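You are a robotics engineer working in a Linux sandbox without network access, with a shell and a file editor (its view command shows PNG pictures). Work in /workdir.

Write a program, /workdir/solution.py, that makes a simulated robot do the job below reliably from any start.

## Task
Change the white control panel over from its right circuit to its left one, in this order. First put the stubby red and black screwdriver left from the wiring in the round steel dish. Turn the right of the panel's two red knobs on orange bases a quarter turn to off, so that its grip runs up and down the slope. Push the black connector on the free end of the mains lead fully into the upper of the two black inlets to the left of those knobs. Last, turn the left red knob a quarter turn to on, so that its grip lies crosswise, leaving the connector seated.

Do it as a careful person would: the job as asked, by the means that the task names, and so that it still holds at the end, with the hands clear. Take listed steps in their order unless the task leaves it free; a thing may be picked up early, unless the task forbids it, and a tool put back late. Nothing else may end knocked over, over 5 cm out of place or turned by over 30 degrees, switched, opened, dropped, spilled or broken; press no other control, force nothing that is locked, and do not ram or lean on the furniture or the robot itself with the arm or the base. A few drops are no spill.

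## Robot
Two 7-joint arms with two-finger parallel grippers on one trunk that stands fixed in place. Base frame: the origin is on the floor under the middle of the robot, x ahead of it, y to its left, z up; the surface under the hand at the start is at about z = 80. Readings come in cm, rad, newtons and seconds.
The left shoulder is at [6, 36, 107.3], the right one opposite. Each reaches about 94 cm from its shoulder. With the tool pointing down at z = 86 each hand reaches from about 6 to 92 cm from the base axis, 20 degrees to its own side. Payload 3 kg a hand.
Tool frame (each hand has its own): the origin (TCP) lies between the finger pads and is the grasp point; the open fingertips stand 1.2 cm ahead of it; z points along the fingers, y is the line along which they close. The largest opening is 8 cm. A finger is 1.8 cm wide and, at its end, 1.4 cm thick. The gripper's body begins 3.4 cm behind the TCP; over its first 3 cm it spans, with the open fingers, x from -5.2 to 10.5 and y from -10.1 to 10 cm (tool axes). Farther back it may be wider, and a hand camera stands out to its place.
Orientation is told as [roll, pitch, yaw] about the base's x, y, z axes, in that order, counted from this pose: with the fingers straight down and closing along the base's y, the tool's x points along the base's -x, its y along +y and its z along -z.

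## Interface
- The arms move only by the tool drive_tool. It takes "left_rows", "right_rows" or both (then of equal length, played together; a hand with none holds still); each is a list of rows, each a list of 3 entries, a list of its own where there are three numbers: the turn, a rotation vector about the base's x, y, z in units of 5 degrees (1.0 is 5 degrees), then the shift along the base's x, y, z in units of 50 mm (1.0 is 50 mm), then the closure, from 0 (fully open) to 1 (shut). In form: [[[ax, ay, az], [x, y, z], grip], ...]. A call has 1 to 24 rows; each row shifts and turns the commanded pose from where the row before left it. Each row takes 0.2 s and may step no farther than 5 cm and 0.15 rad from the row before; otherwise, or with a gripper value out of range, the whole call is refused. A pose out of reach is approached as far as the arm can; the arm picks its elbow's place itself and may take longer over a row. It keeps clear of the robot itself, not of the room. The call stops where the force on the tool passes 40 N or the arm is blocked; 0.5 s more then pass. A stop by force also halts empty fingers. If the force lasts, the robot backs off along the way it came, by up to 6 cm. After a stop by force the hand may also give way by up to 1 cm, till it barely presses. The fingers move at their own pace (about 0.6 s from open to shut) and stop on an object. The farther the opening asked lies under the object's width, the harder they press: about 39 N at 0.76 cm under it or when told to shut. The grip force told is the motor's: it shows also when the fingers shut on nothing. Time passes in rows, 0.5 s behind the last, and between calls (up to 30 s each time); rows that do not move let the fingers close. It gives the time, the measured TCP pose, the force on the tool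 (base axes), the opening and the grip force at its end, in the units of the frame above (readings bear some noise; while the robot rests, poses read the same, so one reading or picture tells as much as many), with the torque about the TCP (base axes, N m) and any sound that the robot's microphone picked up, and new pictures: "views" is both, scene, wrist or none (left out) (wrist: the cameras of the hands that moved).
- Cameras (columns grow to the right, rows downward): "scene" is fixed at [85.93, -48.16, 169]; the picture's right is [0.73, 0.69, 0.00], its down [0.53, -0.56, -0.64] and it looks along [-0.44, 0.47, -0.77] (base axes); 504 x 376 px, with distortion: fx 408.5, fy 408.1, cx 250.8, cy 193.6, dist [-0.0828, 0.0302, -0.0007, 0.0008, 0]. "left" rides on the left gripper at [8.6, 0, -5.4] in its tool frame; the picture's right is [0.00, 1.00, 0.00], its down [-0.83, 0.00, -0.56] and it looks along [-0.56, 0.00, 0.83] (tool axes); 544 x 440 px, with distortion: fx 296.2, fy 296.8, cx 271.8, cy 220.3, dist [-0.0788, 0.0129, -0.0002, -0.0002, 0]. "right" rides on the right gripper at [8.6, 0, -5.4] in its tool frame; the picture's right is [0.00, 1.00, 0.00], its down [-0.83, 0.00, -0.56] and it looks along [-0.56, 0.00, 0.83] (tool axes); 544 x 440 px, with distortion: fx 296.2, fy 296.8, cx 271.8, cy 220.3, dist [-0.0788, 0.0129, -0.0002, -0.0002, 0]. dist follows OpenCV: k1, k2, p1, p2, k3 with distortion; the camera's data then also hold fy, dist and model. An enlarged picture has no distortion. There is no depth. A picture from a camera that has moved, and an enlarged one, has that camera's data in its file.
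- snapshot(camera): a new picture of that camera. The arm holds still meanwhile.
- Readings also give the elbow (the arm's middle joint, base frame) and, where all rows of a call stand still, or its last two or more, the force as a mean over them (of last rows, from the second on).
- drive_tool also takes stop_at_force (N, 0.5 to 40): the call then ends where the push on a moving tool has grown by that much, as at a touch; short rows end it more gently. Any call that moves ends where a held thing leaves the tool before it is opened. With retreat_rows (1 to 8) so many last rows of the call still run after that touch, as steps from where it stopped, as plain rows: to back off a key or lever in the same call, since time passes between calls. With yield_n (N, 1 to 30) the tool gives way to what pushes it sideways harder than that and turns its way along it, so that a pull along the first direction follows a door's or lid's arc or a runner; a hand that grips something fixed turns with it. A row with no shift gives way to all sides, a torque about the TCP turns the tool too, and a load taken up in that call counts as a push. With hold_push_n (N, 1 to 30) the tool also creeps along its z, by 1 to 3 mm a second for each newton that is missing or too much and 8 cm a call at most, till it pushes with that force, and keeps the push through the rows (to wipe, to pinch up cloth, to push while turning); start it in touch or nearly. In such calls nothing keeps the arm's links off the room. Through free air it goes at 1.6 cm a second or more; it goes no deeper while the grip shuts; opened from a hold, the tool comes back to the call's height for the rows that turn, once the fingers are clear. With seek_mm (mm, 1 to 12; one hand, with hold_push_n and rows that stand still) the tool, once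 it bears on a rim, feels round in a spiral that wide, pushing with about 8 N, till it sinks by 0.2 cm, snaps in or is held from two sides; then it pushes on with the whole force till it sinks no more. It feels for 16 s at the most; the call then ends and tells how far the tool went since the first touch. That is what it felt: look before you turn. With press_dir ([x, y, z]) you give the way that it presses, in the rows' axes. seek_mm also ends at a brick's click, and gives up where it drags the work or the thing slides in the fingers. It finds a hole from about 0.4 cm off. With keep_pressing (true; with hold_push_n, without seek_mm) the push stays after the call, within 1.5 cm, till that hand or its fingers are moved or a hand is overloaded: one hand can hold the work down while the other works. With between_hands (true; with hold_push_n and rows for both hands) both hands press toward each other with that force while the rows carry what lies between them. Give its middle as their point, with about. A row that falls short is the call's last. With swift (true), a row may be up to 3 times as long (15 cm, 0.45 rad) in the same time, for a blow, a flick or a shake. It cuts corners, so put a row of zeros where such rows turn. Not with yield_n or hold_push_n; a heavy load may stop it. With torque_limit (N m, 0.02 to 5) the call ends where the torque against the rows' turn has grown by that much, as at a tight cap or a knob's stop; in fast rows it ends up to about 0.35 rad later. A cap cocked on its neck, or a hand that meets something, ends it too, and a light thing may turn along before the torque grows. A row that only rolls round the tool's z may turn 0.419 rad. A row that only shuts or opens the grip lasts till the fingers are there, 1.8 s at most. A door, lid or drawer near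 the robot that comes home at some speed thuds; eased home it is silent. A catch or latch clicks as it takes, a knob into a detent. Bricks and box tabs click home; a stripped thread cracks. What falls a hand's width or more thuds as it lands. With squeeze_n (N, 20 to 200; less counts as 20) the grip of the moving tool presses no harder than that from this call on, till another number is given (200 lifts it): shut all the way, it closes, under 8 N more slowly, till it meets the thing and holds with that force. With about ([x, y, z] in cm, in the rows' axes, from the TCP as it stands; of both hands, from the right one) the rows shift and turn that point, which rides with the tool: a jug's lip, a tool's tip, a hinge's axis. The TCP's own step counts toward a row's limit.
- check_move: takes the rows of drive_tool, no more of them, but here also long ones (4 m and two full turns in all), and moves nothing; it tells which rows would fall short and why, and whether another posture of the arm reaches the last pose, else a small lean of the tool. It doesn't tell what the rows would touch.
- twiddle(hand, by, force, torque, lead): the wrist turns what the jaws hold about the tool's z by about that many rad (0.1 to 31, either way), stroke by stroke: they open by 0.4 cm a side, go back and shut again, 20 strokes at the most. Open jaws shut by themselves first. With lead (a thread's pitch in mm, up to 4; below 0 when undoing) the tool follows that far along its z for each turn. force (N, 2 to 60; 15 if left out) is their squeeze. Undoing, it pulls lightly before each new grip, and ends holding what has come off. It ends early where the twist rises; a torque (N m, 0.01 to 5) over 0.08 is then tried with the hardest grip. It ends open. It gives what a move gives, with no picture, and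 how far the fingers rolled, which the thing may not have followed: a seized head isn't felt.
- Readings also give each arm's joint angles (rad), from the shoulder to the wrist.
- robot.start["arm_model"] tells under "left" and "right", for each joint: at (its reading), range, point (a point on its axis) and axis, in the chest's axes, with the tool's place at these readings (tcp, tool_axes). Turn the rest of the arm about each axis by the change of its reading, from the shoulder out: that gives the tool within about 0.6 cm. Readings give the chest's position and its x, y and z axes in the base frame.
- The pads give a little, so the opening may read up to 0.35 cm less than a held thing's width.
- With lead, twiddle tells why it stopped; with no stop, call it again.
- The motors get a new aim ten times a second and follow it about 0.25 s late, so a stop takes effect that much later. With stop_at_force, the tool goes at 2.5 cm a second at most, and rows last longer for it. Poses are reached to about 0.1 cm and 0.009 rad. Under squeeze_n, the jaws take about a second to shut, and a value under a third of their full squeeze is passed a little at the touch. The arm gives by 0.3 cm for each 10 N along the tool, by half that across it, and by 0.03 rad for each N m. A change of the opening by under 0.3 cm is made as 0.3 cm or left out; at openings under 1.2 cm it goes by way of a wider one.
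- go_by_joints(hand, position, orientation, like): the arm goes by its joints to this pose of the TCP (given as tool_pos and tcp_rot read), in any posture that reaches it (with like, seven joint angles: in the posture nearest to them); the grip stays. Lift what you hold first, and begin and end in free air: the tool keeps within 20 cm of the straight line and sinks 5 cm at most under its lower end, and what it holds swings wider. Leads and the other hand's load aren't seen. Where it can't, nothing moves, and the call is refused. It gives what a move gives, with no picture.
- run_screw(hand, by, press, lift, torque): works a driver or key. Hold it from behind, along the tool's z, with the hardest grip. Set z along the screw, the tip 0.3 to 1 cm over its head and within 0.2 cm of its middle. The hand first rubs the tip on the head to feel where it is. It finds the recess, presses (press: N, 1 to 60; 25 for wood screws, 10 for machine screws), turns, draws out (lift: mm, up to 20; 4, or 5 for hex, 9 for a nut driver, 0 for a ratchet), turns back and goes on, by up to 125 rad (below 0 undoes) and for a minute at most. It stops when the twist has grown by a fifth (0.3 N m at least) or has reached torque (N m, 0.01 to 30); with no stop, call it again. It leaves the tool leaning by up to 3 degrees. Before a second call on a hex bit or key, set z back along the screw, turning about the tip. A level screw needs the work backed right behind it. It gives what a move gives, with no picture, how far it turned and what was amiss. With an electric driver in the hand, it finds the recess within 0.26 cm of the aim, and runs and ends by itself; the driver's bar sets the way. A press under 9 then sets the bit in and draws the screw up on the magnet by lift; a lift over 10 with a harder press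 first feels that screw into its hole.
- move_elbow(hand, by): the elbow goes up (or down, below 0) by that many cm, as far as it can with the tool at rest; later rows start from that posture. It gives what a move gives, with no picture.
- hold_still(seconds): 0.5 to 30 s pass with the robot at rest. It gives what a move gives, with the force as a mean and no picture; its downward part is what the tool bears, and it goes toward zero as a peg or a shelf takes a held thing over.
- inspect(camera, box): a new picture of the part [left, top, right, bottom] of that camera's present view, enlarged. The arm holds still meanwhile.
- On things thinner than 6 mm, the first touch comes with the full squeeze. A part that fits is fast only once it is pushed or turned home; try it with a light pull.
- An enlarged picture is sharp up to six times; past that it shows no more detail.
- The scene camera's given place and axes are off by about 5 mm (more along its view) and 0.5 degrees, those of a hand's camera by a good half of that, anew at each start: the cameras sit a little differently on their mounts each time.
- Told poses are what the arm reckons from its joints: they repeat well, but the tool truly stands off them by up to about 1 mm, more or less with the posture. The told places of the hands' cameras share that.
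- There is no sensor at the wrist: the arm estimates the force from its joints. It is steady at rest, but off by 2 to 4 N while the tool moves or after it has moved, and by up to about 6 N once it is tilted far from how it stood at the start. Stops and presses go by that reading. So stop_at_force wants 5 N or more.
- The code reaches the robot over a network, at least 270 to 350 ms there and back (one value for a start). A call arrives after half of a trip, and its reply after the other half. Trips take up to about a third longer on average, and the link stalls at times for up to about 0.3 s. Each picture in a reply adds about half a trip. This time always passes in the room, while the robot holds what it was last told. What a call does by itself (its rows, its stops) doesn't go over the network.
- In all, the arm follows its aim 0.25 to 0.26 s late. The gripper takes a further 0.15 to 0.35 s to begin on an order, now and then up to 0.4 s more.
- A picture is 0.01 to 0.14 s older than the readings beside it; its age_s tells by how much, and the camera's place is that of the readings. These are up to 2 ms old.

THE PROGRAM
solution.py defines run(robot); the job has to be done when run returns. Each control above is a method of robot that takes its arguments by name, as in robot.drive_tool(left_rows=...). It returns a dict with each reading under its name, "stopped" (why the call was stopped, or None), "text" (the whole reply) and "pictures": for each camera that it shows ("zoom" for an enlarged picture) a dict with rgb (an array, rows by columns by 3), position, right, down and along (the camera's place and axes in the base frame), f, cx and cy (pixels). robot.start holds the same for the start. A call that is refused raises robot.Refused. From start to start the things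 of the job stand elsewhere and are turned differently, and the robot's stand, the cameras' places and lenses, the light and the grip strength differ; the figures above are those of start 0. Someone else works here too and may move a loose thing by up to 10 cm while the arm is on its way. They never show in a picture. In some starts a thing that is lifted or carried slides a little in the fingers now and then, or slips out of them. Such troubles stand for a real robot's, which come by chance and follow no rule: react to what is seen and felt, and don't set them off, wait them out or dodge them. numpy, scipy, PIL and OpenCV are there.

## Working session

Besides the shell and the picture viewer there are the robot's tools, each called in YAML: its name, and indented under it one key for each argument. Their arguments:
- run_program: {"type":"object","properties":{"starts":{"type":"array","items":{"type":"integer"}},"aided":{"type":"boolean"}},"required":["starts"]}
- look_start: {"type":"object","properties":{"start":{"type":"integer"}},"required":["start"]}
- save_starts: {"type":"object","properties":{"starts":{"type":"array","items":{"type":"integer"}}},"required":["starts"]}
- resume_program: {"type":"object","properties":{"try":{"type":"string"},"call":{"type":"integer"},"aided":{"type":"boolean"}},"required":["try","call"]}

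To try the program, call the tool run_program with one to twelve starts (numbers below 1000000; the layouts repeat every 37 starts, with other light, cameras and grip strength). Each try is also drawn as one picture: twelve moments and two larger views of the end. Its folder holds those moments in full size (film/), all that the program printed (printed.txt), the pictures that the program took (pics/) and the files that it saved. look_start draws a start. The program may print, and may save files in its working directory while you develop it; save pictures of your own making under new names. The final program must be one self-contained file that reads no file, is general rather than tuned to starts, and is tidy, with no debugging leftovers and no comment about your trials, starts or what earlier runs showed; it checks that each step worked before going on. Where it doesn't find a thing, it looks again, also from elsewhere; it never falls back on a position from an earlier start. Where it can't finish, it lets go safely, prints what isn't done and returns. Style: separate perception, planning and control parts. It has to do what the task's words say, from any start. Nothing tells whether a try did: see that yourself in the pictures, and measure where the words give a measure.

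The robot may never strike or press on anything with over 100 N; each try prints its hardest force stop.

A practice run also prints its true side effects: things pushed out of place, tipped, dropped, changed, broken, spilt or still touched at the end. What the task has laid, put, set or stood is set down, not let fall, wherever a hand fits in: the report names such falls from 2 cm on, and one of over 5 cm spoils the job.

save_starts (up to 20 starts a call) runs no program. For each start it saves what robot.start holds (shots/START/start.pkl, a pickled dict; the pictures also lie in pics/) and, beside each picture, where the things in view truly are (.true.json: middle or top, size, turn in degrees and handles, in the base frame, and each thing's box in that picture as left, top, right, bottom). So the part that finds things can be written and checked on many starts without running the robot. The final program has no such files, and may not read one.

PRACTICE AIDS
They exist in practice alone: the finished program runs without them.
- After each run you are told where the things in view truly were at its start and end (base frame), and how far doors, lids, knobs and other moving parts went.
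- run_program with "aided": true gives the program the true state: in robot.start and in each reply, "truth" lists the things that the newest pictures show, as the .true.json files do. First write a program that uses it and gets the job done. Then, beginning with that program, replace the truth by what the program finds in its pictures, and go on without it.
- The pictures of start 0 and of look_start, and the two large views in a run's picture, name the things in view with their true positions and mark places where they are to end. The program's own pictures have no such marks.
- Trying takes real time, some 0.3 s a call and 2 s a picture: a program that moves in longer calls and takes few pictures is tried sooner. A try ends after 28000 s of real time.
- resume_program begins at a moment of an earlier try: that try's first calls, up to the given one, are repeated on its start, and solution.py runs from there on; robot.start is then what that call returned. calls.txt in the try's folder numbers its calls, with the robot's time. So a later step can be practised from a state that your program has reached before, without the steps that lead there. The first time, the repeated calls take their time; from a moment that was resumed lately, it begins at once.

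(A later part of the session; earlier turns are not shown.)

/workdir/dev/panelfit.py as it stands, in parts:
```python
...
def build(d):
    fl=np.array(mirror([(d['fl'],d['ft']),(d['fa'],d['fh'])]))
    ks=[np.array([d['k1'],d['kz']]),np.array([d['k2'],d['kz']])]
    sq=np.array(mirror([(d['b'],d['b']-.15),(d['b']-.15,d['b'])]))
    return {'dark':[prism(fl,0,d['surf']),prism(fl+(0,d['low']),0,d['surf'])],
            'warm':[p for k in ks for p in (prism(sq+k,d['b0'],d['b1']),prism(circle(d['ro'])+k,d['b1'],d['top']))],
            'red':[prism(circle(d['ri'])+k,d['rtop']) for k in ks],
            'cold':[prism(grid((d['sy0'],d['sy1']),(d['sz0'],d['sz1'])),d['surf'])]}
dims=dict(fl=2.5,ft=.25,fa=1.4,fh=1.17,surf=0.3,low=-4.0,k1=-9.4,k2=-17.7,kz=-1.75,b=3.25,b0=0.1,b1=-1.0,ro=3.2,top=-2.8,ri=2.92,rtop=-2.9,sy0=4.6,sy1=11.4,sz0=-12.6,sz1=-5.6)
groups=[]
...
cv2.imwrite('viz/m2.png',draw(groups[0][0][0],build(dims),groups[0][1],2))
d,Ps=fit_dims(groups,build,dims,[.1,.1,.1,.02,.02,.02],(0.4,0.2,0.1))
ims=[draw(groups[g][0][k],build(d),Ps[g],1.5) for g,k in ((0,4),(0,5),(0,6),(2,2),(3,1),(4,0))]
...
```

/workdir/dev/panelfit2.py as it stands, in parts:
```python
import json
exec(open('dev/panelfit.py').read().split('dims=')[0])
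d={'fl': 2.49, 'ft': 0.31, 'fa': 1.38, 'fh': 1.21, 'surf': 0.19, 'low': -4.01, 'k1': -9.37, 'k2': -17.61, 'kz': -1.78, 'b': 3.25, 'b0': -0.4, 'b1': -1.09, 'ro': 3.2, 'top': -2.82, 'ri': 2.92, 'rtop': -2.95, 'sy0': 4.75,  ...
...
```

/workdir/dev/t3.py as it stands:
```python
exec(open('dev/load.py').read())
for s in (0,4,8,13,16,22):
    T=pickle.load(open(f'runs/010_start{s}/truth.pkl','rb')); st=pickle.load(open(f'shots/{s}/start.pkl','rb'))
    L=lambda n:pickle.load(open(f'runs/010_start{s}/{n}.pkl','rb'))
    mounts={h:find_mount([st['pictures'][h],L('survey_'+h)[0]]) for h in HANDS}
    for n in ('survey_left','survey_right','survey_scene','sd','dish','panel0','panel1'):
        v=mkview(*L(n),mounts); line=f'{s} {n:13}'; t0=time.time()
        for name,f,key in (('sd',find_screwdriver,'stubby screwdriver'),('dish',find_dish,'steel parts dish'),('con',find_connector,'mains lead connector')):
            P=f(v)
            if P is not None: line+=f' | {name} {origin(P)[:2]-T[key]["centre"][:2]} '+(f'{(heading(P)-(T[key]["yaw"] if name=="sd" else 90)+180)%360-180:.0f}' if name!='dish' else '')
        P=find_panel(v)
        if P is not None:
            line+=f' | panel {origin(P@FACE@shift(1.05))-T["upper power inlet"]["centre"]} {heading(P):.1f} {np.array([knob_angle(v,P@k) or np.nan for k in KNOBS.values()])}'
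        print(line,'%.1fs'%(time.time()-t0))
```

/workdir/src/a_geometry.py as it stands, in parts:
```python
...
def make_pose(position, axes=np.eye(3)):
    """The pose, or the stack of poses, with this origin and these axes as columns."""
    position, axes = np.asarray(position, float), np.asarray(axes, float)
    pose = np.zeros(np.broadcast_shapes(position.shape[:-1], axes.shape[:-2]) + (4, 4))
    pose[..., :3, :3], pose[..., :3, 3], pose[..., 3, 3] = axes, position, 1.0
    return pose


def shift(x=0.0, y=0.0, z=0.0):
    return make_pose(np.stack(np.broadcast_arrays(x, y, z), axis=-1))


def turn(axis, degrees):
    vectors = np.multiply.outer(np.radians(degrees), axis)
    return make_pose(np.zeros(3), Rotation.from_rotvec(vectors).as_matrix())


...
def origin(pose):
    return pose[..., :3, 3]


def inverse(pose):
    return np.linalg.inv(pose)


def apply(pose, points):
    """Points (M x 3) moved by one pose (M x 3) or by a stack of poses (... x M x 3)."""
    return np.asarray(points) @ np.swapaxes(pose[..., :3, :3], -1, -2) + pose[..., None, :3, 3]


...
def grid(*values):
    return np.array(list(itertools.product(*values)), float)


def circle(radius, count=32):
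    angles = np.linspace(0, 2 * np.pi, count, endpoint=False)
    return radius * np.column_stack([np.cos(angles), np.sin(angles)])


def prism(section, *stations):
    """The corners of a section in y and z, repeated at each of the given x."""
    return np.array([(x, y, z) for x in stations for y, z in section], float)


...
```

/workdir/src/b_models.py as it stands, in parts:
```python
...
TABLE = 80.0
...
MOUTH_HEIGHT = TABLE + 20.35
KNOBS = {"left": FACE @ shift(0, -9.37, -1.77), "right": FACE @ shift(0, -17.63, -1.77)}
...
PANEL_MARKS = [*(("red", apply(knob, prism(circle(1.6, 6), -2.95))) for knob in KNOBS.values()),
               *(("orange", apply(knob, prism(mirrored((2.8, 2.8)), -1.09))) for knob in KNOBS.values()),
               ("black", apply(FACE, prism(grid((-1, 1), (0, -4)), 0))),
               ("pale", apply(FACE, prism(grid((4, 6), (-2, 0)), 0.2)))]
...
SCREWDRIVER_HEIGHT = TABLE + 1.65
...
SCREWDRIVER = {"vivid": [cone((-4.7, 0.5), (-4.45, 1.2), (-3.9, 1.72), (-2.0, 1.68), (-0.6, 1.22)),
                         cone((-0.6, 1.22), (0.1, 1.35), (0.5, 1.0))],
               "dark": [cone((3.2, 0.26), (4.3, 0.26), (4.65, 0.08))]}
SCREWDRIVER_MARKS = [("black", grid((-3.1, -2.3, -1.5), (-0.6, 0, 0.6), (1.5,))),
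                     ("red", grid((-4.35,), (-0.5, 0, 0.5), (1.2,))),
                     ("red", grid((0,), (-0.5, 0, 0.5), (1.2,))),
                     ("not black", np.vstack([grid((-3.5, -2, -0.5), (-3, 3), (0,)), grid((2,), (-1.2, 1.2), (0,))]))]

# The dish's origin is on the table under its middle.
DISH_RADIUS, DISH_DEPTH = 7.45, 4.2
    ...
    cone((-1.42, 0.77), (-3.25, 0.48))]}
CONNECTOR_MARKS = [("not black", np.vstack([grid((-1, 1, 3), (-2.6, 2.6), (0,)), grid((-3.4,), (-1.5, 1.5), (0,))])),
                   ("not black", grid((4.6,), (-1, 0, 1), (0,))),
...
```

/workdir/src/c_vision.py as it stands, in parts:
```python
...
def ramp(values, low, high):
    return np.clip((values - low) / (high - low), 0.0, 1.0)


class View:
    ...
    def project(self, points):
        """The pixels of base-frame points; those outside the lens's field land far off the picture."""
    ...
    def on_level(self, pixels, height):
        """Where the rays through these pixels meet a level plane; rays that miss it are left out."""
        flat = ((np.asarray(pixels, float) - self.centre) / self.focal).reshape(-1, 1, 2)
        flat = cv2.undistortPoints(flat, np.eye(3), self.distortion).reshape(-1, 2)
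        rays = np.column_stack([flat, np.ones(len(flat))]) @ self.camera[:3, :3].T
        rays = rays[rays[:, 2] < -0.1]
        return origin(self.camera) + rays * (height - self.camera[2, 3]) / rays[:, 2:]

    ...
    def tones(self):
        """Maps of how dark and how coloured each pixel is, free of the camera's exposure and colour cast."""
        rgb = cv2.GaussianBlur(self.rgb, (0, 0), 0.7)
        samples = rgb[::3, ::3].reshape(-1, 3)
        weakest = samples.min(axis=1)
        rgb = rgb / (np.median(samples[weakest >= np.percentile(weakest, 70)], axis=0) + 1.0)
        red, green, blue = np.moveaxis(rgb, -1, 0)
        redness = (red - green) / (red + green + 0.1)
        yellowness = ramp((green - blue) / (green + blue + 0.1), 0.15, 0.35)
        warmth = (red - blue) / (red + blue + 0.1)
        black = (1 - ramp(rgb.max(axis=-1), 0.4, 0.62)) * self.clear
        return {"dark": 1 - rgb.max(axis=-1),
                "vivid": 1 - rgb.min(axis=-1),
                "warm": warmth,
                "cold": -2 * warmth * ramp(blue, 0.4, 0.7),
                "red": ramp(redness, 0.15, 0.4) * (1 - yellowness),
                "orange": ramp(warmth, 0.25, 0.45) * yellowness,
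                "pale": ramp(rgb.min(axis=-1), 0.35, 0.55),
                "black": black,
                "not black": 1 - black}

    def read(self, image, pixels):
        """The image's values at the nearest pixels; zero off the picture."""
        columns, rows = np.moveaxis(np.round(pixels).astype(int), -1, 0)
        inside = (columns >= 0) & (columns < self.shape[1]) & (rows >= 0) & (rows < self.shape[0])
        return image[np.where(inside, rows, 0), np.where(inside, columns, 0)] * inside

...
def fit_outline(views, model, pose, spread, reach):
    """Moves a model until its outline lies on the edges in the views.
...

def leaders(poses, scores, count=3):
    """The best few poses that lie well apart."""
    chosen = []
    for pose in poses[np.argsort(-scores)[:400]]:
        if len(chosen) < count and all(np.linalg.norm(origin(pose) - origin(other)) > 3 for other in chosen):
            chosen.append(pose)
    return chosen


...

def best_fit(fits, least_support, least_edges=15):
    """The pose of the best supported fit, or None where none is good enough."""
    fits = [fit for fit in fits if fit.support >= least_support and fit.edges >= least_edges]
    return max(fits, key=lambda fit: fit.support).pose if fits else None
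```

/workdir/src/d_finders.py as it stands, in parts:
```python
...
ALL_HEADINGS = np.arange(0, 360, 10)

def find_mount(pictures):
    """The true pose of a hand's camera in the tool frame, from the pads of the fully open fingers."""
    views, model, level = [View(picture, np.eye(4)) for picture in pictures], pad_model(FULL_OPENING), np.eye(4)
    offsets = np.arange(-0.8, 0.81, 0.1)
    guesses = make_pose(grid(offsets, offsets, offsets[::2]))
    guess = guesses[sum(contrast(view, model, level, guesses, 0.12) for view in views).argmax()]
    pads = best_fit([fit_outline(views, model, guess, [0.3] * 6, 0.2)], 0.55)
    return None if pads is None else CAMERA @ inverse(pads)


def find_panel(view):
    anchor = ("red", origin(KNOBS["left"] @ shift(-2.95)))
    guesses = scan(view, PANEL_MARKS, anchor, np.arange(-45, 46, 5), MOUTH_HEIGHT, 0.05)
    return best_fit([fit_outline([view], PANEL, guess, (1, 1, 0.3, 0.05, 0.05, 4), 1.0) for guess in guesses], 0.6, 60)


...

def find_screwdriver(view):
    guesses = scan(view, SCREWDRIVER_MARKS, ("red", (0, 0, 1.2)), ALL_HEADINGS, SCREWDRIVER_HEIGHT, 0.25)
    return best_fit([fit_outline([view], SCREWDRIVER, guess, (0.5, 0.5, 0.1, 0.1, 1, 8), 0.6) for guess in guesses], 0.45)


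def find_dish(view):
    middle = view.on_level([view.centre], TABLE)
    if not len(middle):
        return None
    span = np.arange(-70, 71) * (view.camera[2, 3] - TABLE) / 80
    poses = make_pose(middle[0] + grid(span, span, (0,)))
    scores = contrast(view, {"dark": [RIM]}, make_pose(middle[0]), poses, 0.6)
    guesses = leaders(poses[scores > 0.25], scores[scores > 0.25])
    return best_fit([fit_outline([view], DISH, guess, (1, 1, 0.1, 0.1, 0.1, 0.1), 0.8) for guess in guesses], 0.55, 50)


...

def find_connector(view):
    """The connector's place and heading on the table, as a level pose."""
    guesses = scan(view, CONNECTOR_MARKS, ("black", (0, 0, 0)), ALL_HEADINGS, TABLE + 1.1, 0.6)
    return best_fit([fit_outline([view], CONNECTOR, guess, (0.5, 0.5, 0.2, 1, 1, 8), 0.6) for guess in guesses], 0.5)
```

View /workdir/viz/m.png

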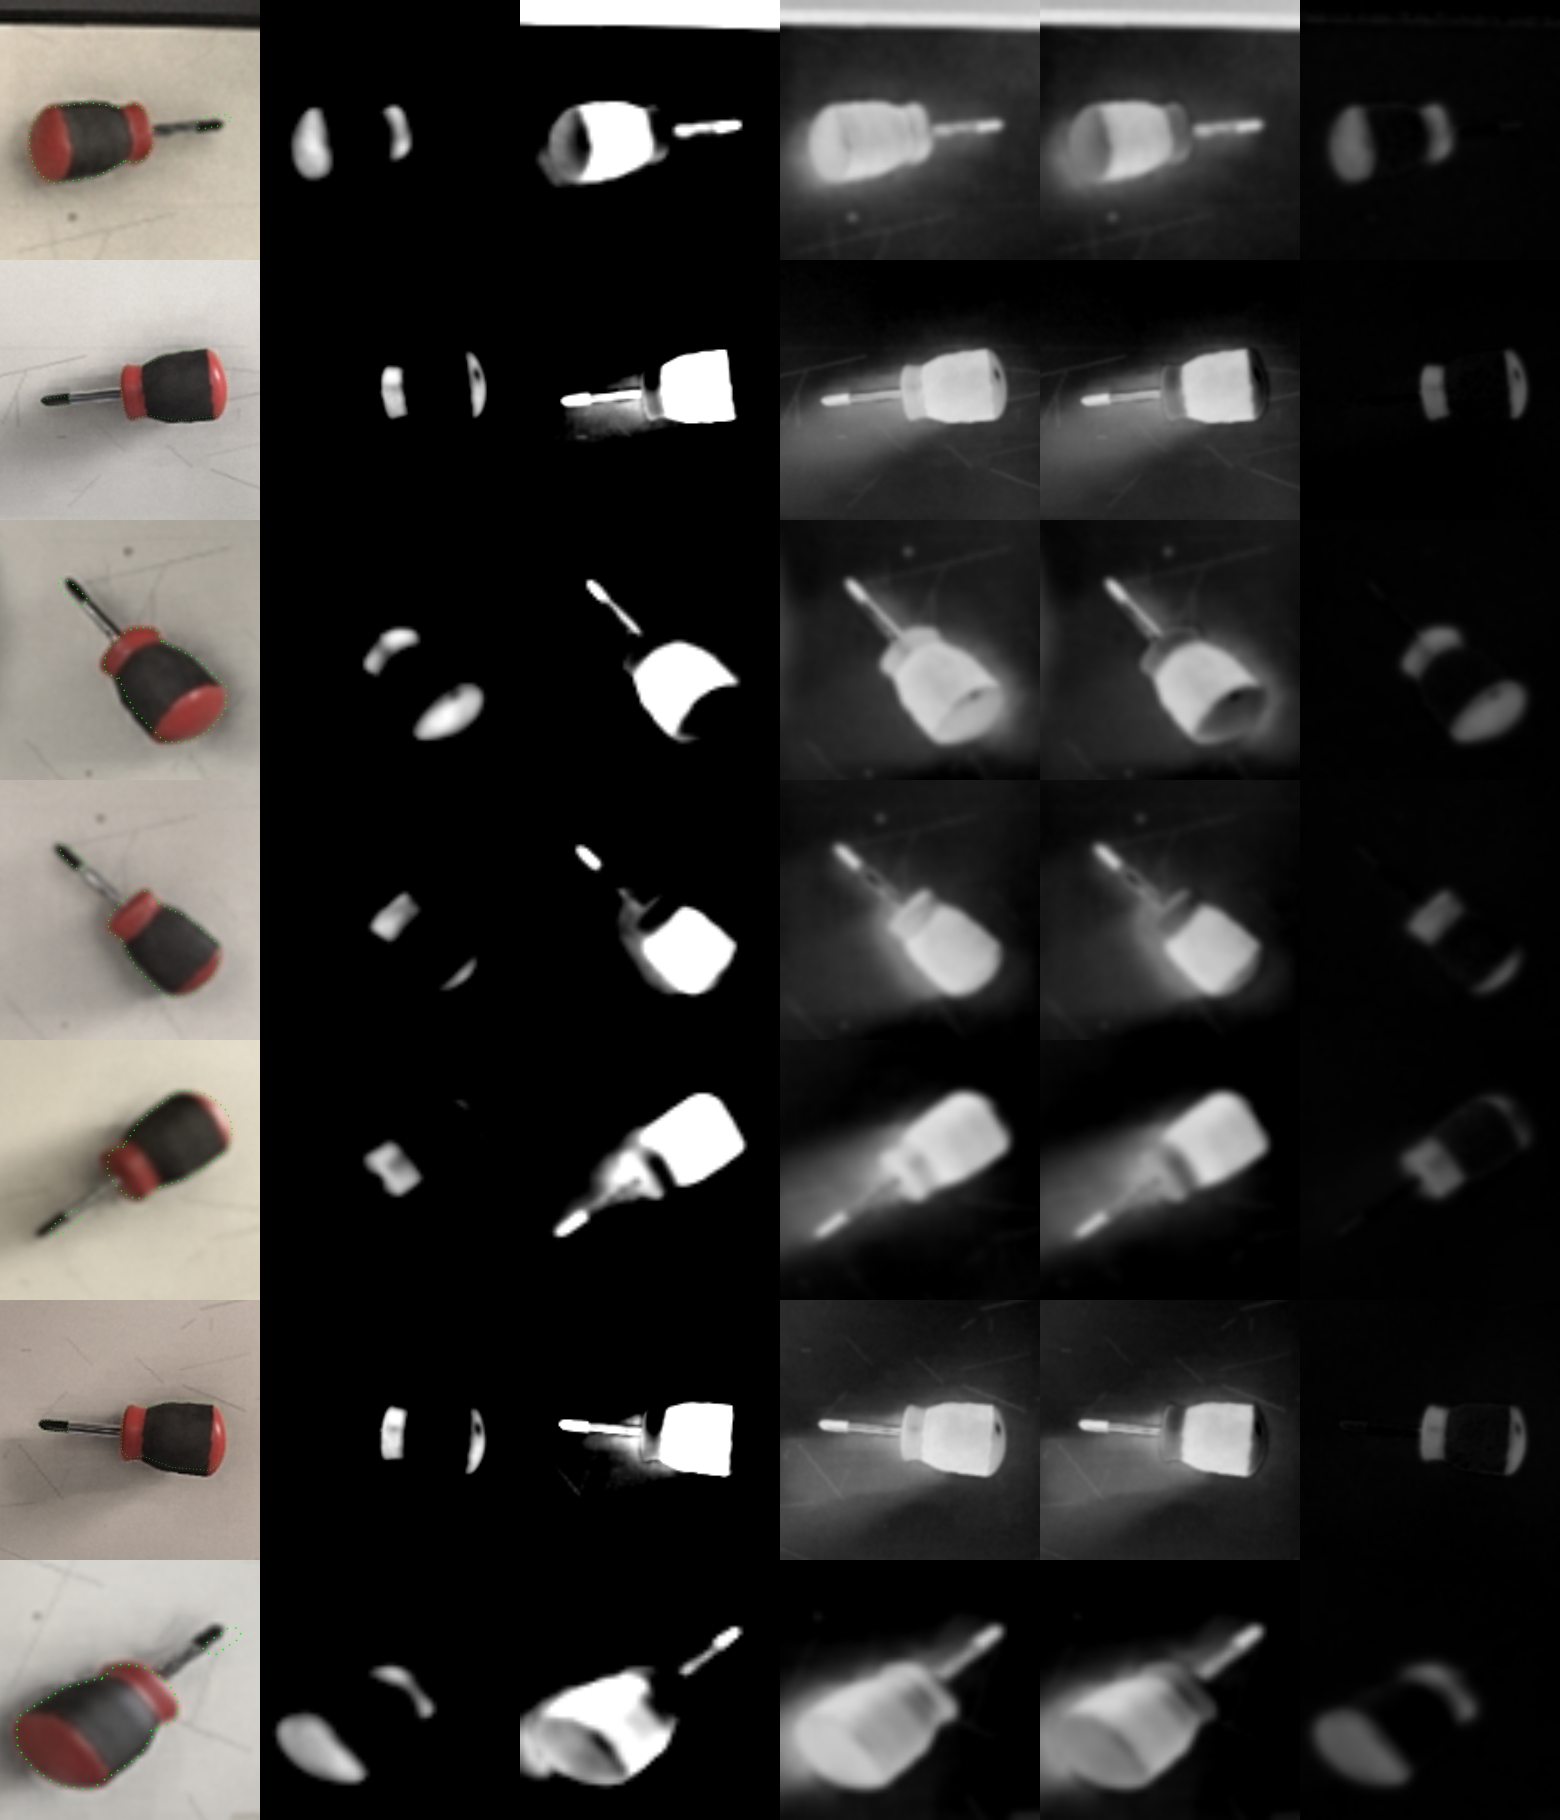

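```bash
cd /workdir; python - <<'EOF'
p='/workdir/src/c_vision.py'; s=open(p).read()
a=s.index("def leaders"); b=s.index("def best_fit")
s=s[:a]+'''def leaders(poses, scores, count):
    """The best few poses that differ clearly from each other."""
    poses, chosen = poses[np.argsort(-scores)[:3000]], []
    while len(poses) and len(chosen) < count:
        chosen.append(poses[0])
        distance, angle = gap(poses, poses[0])
        poses = poses[(distance > 2) | (angle > 15)]
    return chosen


def scan(view, marks, height, headings, least, region):
    """The likeliest level poses of a thing at that height; its first mark tells where to try it."""
    tone, points = marks[0]
    anchor = points.mean(axis=0)
    rows, columns = np.nonzero(view.tones[tone] > 0.6)
    if not len(rows):
        return []
    spots = view.on_level(np.column_stack([columns, rows]), height + anchor[2])
    spots = np.unique(np.round(spots[region(spots), :2] / 0.5), axis=0) * 0.5
    spots = shift(*spots.T, height + anchor[2])
    around = view.project(apply(spots, np.column_stack([circle(4.5, 12), np.zeros(12)])))
    spots = spots[(view.read(view.tones[tone], around) > 0.6).mean(axis=1) < 0.4]
    poses = (spots[:, None] @ turn(Z, headings) @ shift(*-anchor)).reshape(-1, 4, 4)
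    scores = np.ones(len(poses))
    for tone, points in marks:
        scores = scores * view.read(view.tones[tone], view.project(apply(poses, points))).mean(axis=1)
        poses, scores = poses[scores > least], scores[scores > least]
    return leaders(poses, scores, 8)


'''+s[b:]
s=s.replace("ramp(redness, 0.15, 0.4)","ramp(redness, 0.12, 0.3)")
open(p,'w').write(s)
p='/workdir/src/b_models.py'; s=open(p).read()
a=s.index("SCREWDRIVER_MARKS"); b=s.index("# The dish")
s=s[:a]+'''SCREWDRIVER_MARKS = [("red", grid((0,), (-0.5, 0, 0.5), (1.2,))),
                     ("black", grid((-3.3, -2.4, -1.5), (-0.7, 0, 0.7), (1.5,))),
                     ("black", np.vstack([grid((-2.4,), (0,), (1.5,)), grid((3.4, 4.1), (0,), (0,))])),
                     ("not black", np.vstack([grid((-3.5, -2, -0.5), (-3, 3), (0,)), grid((3,), (-1.2, 1.2), (0,))]))]

'''+s[b:]
a=s.index("CONNECTOR_MARKS")
s=s[:a]+'''CONNECTOR_MARKS = [("black", grid((-1, 0, 1), (-0.7, 0, 0.7), (0,))),
                   ("black", grid((2, 2.7), (-0.5, 0.5), (0,))),
                   ("black", grid((-2, -2.7, -3.4), (0,), (0,))),
                   ("not black", np.vstack([grid((-1, 1, 3), (-2.6, 2.6), (0,)), grid((-3.4,), (-1.5, 1.5), (0,)),
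                                            grid((4.6,), (-1, 1), (0,))]))]

'''
open(p,'w').write(s)
p='/workdir/src/d_finders.py'; s=open(p).read()
s=s.replace('''    anchor = ("red", origin(KNOBS["left"] @ shift(-2.95)))
    guesses = scan(view, PANEL_MARKS, anchor, np.arange(-45, 46, 5), MOUTH_HEIGHT, 0.05)
''','''    guesses = scan(view, PANEL_MARKS, MOUTH_HEIGHT, np.arange(-45, 46, 5), 0.05, within(shift(60, 0), 70))[:3]
''')
s=s.replace('''def find_screwdriver(view):
    guesses = scan(view, SCREWDRIVER_MARKS, ("red", (0, 0, 1.2)), ALL_HEADINGS, SCREWDRIVER_HEIGHT, 0.25)
    return best_fit([fit_outline([view], SCREWDRIVER, guess, (0.5, 0.5, 0.1, 0.1, 1, 8), 0.6) for guess in guesses], 0.45)
''','''def find_screwdriver(view, region):
    guesses = scan(view, SCREWDRIVER_MARKS, SCREWDRIVER_HEIGHT, ALL_HEADINGS, 0.1, region)
    spread = (0.5, 0.5, 0.1, 0.1, 1, 10)
    return best_fit([fit_outline([view], SCREWDRIVER, guess, spread, 0.8) for guess in guesses], 0.65)
''')
s=s.replace("def find_dish(view):","def find_dish(view, region):").replace('''    poses = make_pose(middle[0] + grid(span, span, (0,)))
''','''    spots = middle[0] + grid(span, span, (0,))
    poses = make_pose(spots[region(spots)])
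''').replace("scores[scores > 0.25])","scores[scores > 0.25], 4)")
s=s.replace("def find_connector(view):","def find_connector(view, region):").replace('''CONNECTOR_MARKS, ("black", (0, 0, 0)), ALL_HEADINGS, TABLE + 1.1, 0.6)''','''CONNECTOR_MARKS, TABLE + 1.1, ALL_HEADINGS, 0.5, region)''').replace("for guess in guesses], 0.5)","for guess in guesses], 0.65)")
s=s.replace('''def find_mount''','''def within(pose, radius):
    """A region: tells which points lie no farther than that from the pose, seen from above."""
    return lambda points: np.linalg.norm(points[:, :2] - origin(pose)[:2], axis=1) < radius


def before(panel):
    """The region of the table between the robot and the panel."""
    return lambda points: (points[:, 0] > 15) & (apply(inverse(panel), points)[:, 0] < -12)


def find_mount''')
open(p,'w').write(s)
EOF
sed -i 's/P=f(v)/P=f(v,before(make_pose(T["upper power inlet"]["centre"])))/' dev/t3.py
sed -i 's/^def best_fit(fits, least_support, least_edges=15):/&/' src/c_vision.py
cat >> dev/load.py <<'EOF'
_bf=best_fit; LOG=[]
def best_fit(fits,*a):
    LOG.append(sorted([round(float(f.support),2) for f in fits])[::-1][:2]); return _bf(fits,*a)
EOF
sed -i "s/print(line,'%.1fs'%(time.time()-t0))/print(line,'%.1fs'%(time.time()-t0),LOG[-4:])/" dev/t3.py; python dev/t3.py
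```

```text
0 survey_left   | sd [-0.11 -0.1 ] -3 | con [-0.27 -0.17] 0 3.2s [[0.83, 0.6], [0.12], [1.0, 0.65], []]
0 survey_right  | sd [ 0.07 -0.02] -2 | dish [ 0.02 -0.01]  1.2s [[0.91, 0.68], [0.89, 0.19], [0.48, 0.47], []]
0 survey_scene  | sd [0.19 0.3 ] -4 | con [ 17.77 -40.99] 176 | panel [0.31 0.12 0.1 ] 0.1 [-0.02 90.54] 1.9s [[1.0, 0.71], [0.42, 0.32], [0.8, 0.76], [0.93, 0.36]]
0 sd            | sd [-0.02  0.01] 1 2.3s [[0.93, 0.93], [0.47, 0.25], [0.47, 0.3], []]
0 dish          | sd [ 0.02 -0.11] -1 | dish [ 0.02 -0.03]  1.6s [[0.9, 0.5], [0.88, 0.22], [0.24, 0.22], []]
0 panel0        | panel [ 0.02 -0.07 -0.06] 0.4 [-1.31 91.02] 0.5s [[], [], [], [0.95, 0.21]]
0 panel1        | panel [ 0.03 -0.07 -0.07] 0.4 [-0.28 91.6 ] 0.4s [[], [], [], [0.9, 0.18]]
4 survey_left   | sd [ 0.02 -0.06] 0 3.7s [[1.0, 0.74], [0.23, 0.06], [0.64, 0.59], []]
4 survey_right  | sd [ 0.03 -0.02] -1 | dish [0.1  0.03]  2.4s [[0.89, 0.74], [0.74, 0.19], [0.47, 0.45], []]
4 survey_scene  | con [ 0.48 -0.7 ] -164 | panel [ 0.3  -0.79  0.1 ] -0.1 [-0.56 91.86] 1.1s [[0.65, 0.47], [0.65, 0.5], [0.68, 0.55], [0.95, 0.24]]
4 sd            | sd [ 0.01 -0.03] -2 3.1s [[0.96, 0.52], [], [0.35, 0.3], []]
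4 dish          | dish [0.06 0.07]  1.3s [[], [0.89, 0.13], [0.36, 0.36], []]
4 panel0        | panel [ 0.14 -0.03  0.05] 0.4 [-0.4  90.84] 0.5s [[], [], [0.3, 0.25], [0.92, 0.92]]
4 panel1        | panel [ 0.08 -0.09 -0.03] 0.4 [ 0.04 91.11] 0.3s [[], [], [], [0.95]]
8 survey_left   | sd [-0.04 -0.04] -3 | con [ 0.13 -0.83] 1 1.8s [[0.91, 0.52], [0.33, 0.32], [0.66, 0.6], []]
8 survey_right  | sd [-0.01 -0.08] 2 | dish [ 0.01 -0.04]  1.3s [[0.97, 0.72], [0.81, 0.19], [0.29, 0.26], []]
8 survey_scene  | con [ 5.14 30.61] -119 | panel [ 0.5  -0.75 -0.07] 0.2 [-0.64 89.41] 1.5s [[0.55, 0.55], [0.47, 0.33], [0.83, 0.75], [0.9]]
8 sd            | sd [-0.02  0.03] -2 3.4s [[0.87, 0.48], [0.27, 0.09], [0.33, 0.33], []]
8 dish          | dish [-0.02 -0.06]  1.2s [[0.52, 0.43], [0.91, 0.24], [0.42, 0.37], []]
8 panel0        | panel [ 0.07 -0.02 -0.04] 0.3 [-1.11 90.13] 0.3s [[], [], [], [0.89, 0.19]]
8 panel1        | panel [-0.01  0.06 -0.05] 0.4 [ 0.23 90.61] 0.2s [[], [], [], [0.89]]
13 survey_left   | sd [ 0.03 -0.24] 2 | con [-0.09 -0.27] 0 1.8s [[1.0, 0.64], [0.27, 0.14], [1.0, 1.0], []]
13 survey_right  | sd [ 0.14 -0.48] -2 | dish [ 0.07 -0.19]  0.9s [[0.91, 0.49], [0.71, 0.19], [0.45, 0.39], []]
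13 survey_scene  | sd [ 0.96 -1.01] 6 | con [ 0.78 -0.9 ] 0 | panel [ 1.4  -1.75 -0.06] 0.6 [ 0.45 92.41] 0.9s [[1.0, 0.56], [0.65, 0.29], [1.0, 1.0], [0.9, 0.87]]
13 sd            | sd [-0.01 -0.13] -2 2.7s [[0.98, 0.98], [0.11], [0.35, 0.28], []]
13 dish          | sd [ 0.14 -0.38] -2 | dish [ 0.02 -0.14]  1.3s [[0.75, 0.44], [0.83, 0.18], [0.33, 0.33], []]
13 panel0        | panel [ 0.08 -0.24 -0.07] 0.1 [-1.17 90.79] 0.4s [[], [], [], [0.84, 0.21]]
13 panel1        | panel [0.01 0.   0.  ] 0.2 [-0.24 91.49] 0.3s [[], [], [], [0.87]]
16 survey_left   | sd [ 0.08 -0.1 ] -1 | con [ 0.11 -0.19] 0 1.9s [[1.0, 0.97], [0.46, 0.28], [1.0, 0.57], []]
16 survey_right  | sd [ 0.23 -0.28] -1 | dish [ 0.23 -0.17]  1.7s [[0.94, 0.91], [0.8, 0.13], [0.44, 0.35], []]
16 survey_scene  | sd [-0.4  -0.53] 5 | dish [-0.66 -0.34]  1.1s [[0.84, 0.78], [0.58, 0.39], [0.73, 0.63], []]
16 sd            | sd [ 0.11 -0.07] -2 2.9s [[0.95, 0.56], [0.49, 0.3], [0.56, 0.36], []]
16 dish          | sd [ 0.26 -0.47] -1 | dish [ 0.31 -0.13]  1.5s [[0.69, 0.37], [0.86, 0.11], [0.46, 0.41], []]
16 panel0        | panel [ 0.23 -0.26  0.1 ] 0.0 [-0.8  90.69] 0.4s [[], [], [], [0.91, 0.27]]
16 panel1        | panel [ 0.24 -0.35  0.05] 0.0 [-0.49 91.06] 0.3s [[], [], [], [0.94, 0.26]]
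22 survey_left   | sd [-0.07 -0.16] 0 | dish [-0.11 -0.31]  | con [-0.05 -0.24] -0 1.2s [[0.94, 0.66], [0.67, 0.32], [0.97, 0.6], []]
22 survey_right  | sd [-0.15 -0.29] 3 1.1s [[0.77, 0.52], [0.37, 0.21], [0.42, 0.36], []]
22 survey_scene  | sd [-0.21 -0.1 ] -2 | con [-0.07 -0.25] 0 0.8s [[0.89, 0.56], [0.52, 0.23], [1.0, 0.67], []]
22 sd            | sd [ 0.   -0.01] 1 3.5s [[0.91, 0.91], [0.14, 0.13], [0.53, 0.41], []]
22 dish          | dish [ 0.05 -0.04]  1.2s [[0.33, 0.31], [0.87, 0.4], [0.39, 0.36], []]
22 panel0        | panel [ 0.11 -0.11 -0.02] 0.5 [-1.07 91.63] 0.3s [[], [], [], [0.92, 0.18]]
22 panel1        | panel [ 0.04 -0.01 -0.09] 0.4 [-0.1  90.82] 0.2s [[], [], [], [0.89]]
```

```bash
cd /workdir; python - <<'EOF'
s=open('dev/panelfit.py').read()
s=s.replace("""'cold':[prism(grid((d['sy0'],d['sy1']),(d['sz0'],d['sz1'])),d['surf'])]}""","""'cold':[apply(shift(0,d['sy'],d['sz'])@turn(X,d['sr']*10),prism(grid((-d['sw'],d['sw']),(-d['sh'],d['sh'])),d['surf']))]}""")
s=s.replace("sy0=4.6,sy1=11.4,sz0=-12.6,sz1=-5.6","sy=8.24,sz=-9.2,sw=3.5,sh=3.5,sr=0.,kz2=-1.77").replace("np.array([d['k2'],d['kz']])","np.array([d['k2'],d['kz2']])").replace("b0=0.1","b0=-0.4").replace("(0.4,0.2,0.1)","(0.3,0.15)")
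open('dev/panelfit3.py','w').write(s)
EOF
python dev/panelfit3.py
```

```text
Traceback (most recent call last):
  File "/workdir/dev/panelfit3.py", line 16, in <module>
    vs=[load(f'runs/010_start{s}/panel{k}z.pkl',s) for k in range(3)]
        ~~~~^^^^^^^^^^^^^^^^^^^^^^^^^^^^^^^^^^^^^^
  File "<string>", line 23, in load
  File "<string>", line 10, in mount
NameError: name 'best_shift' is not defined. Did you mean: 'best_fit'?
```

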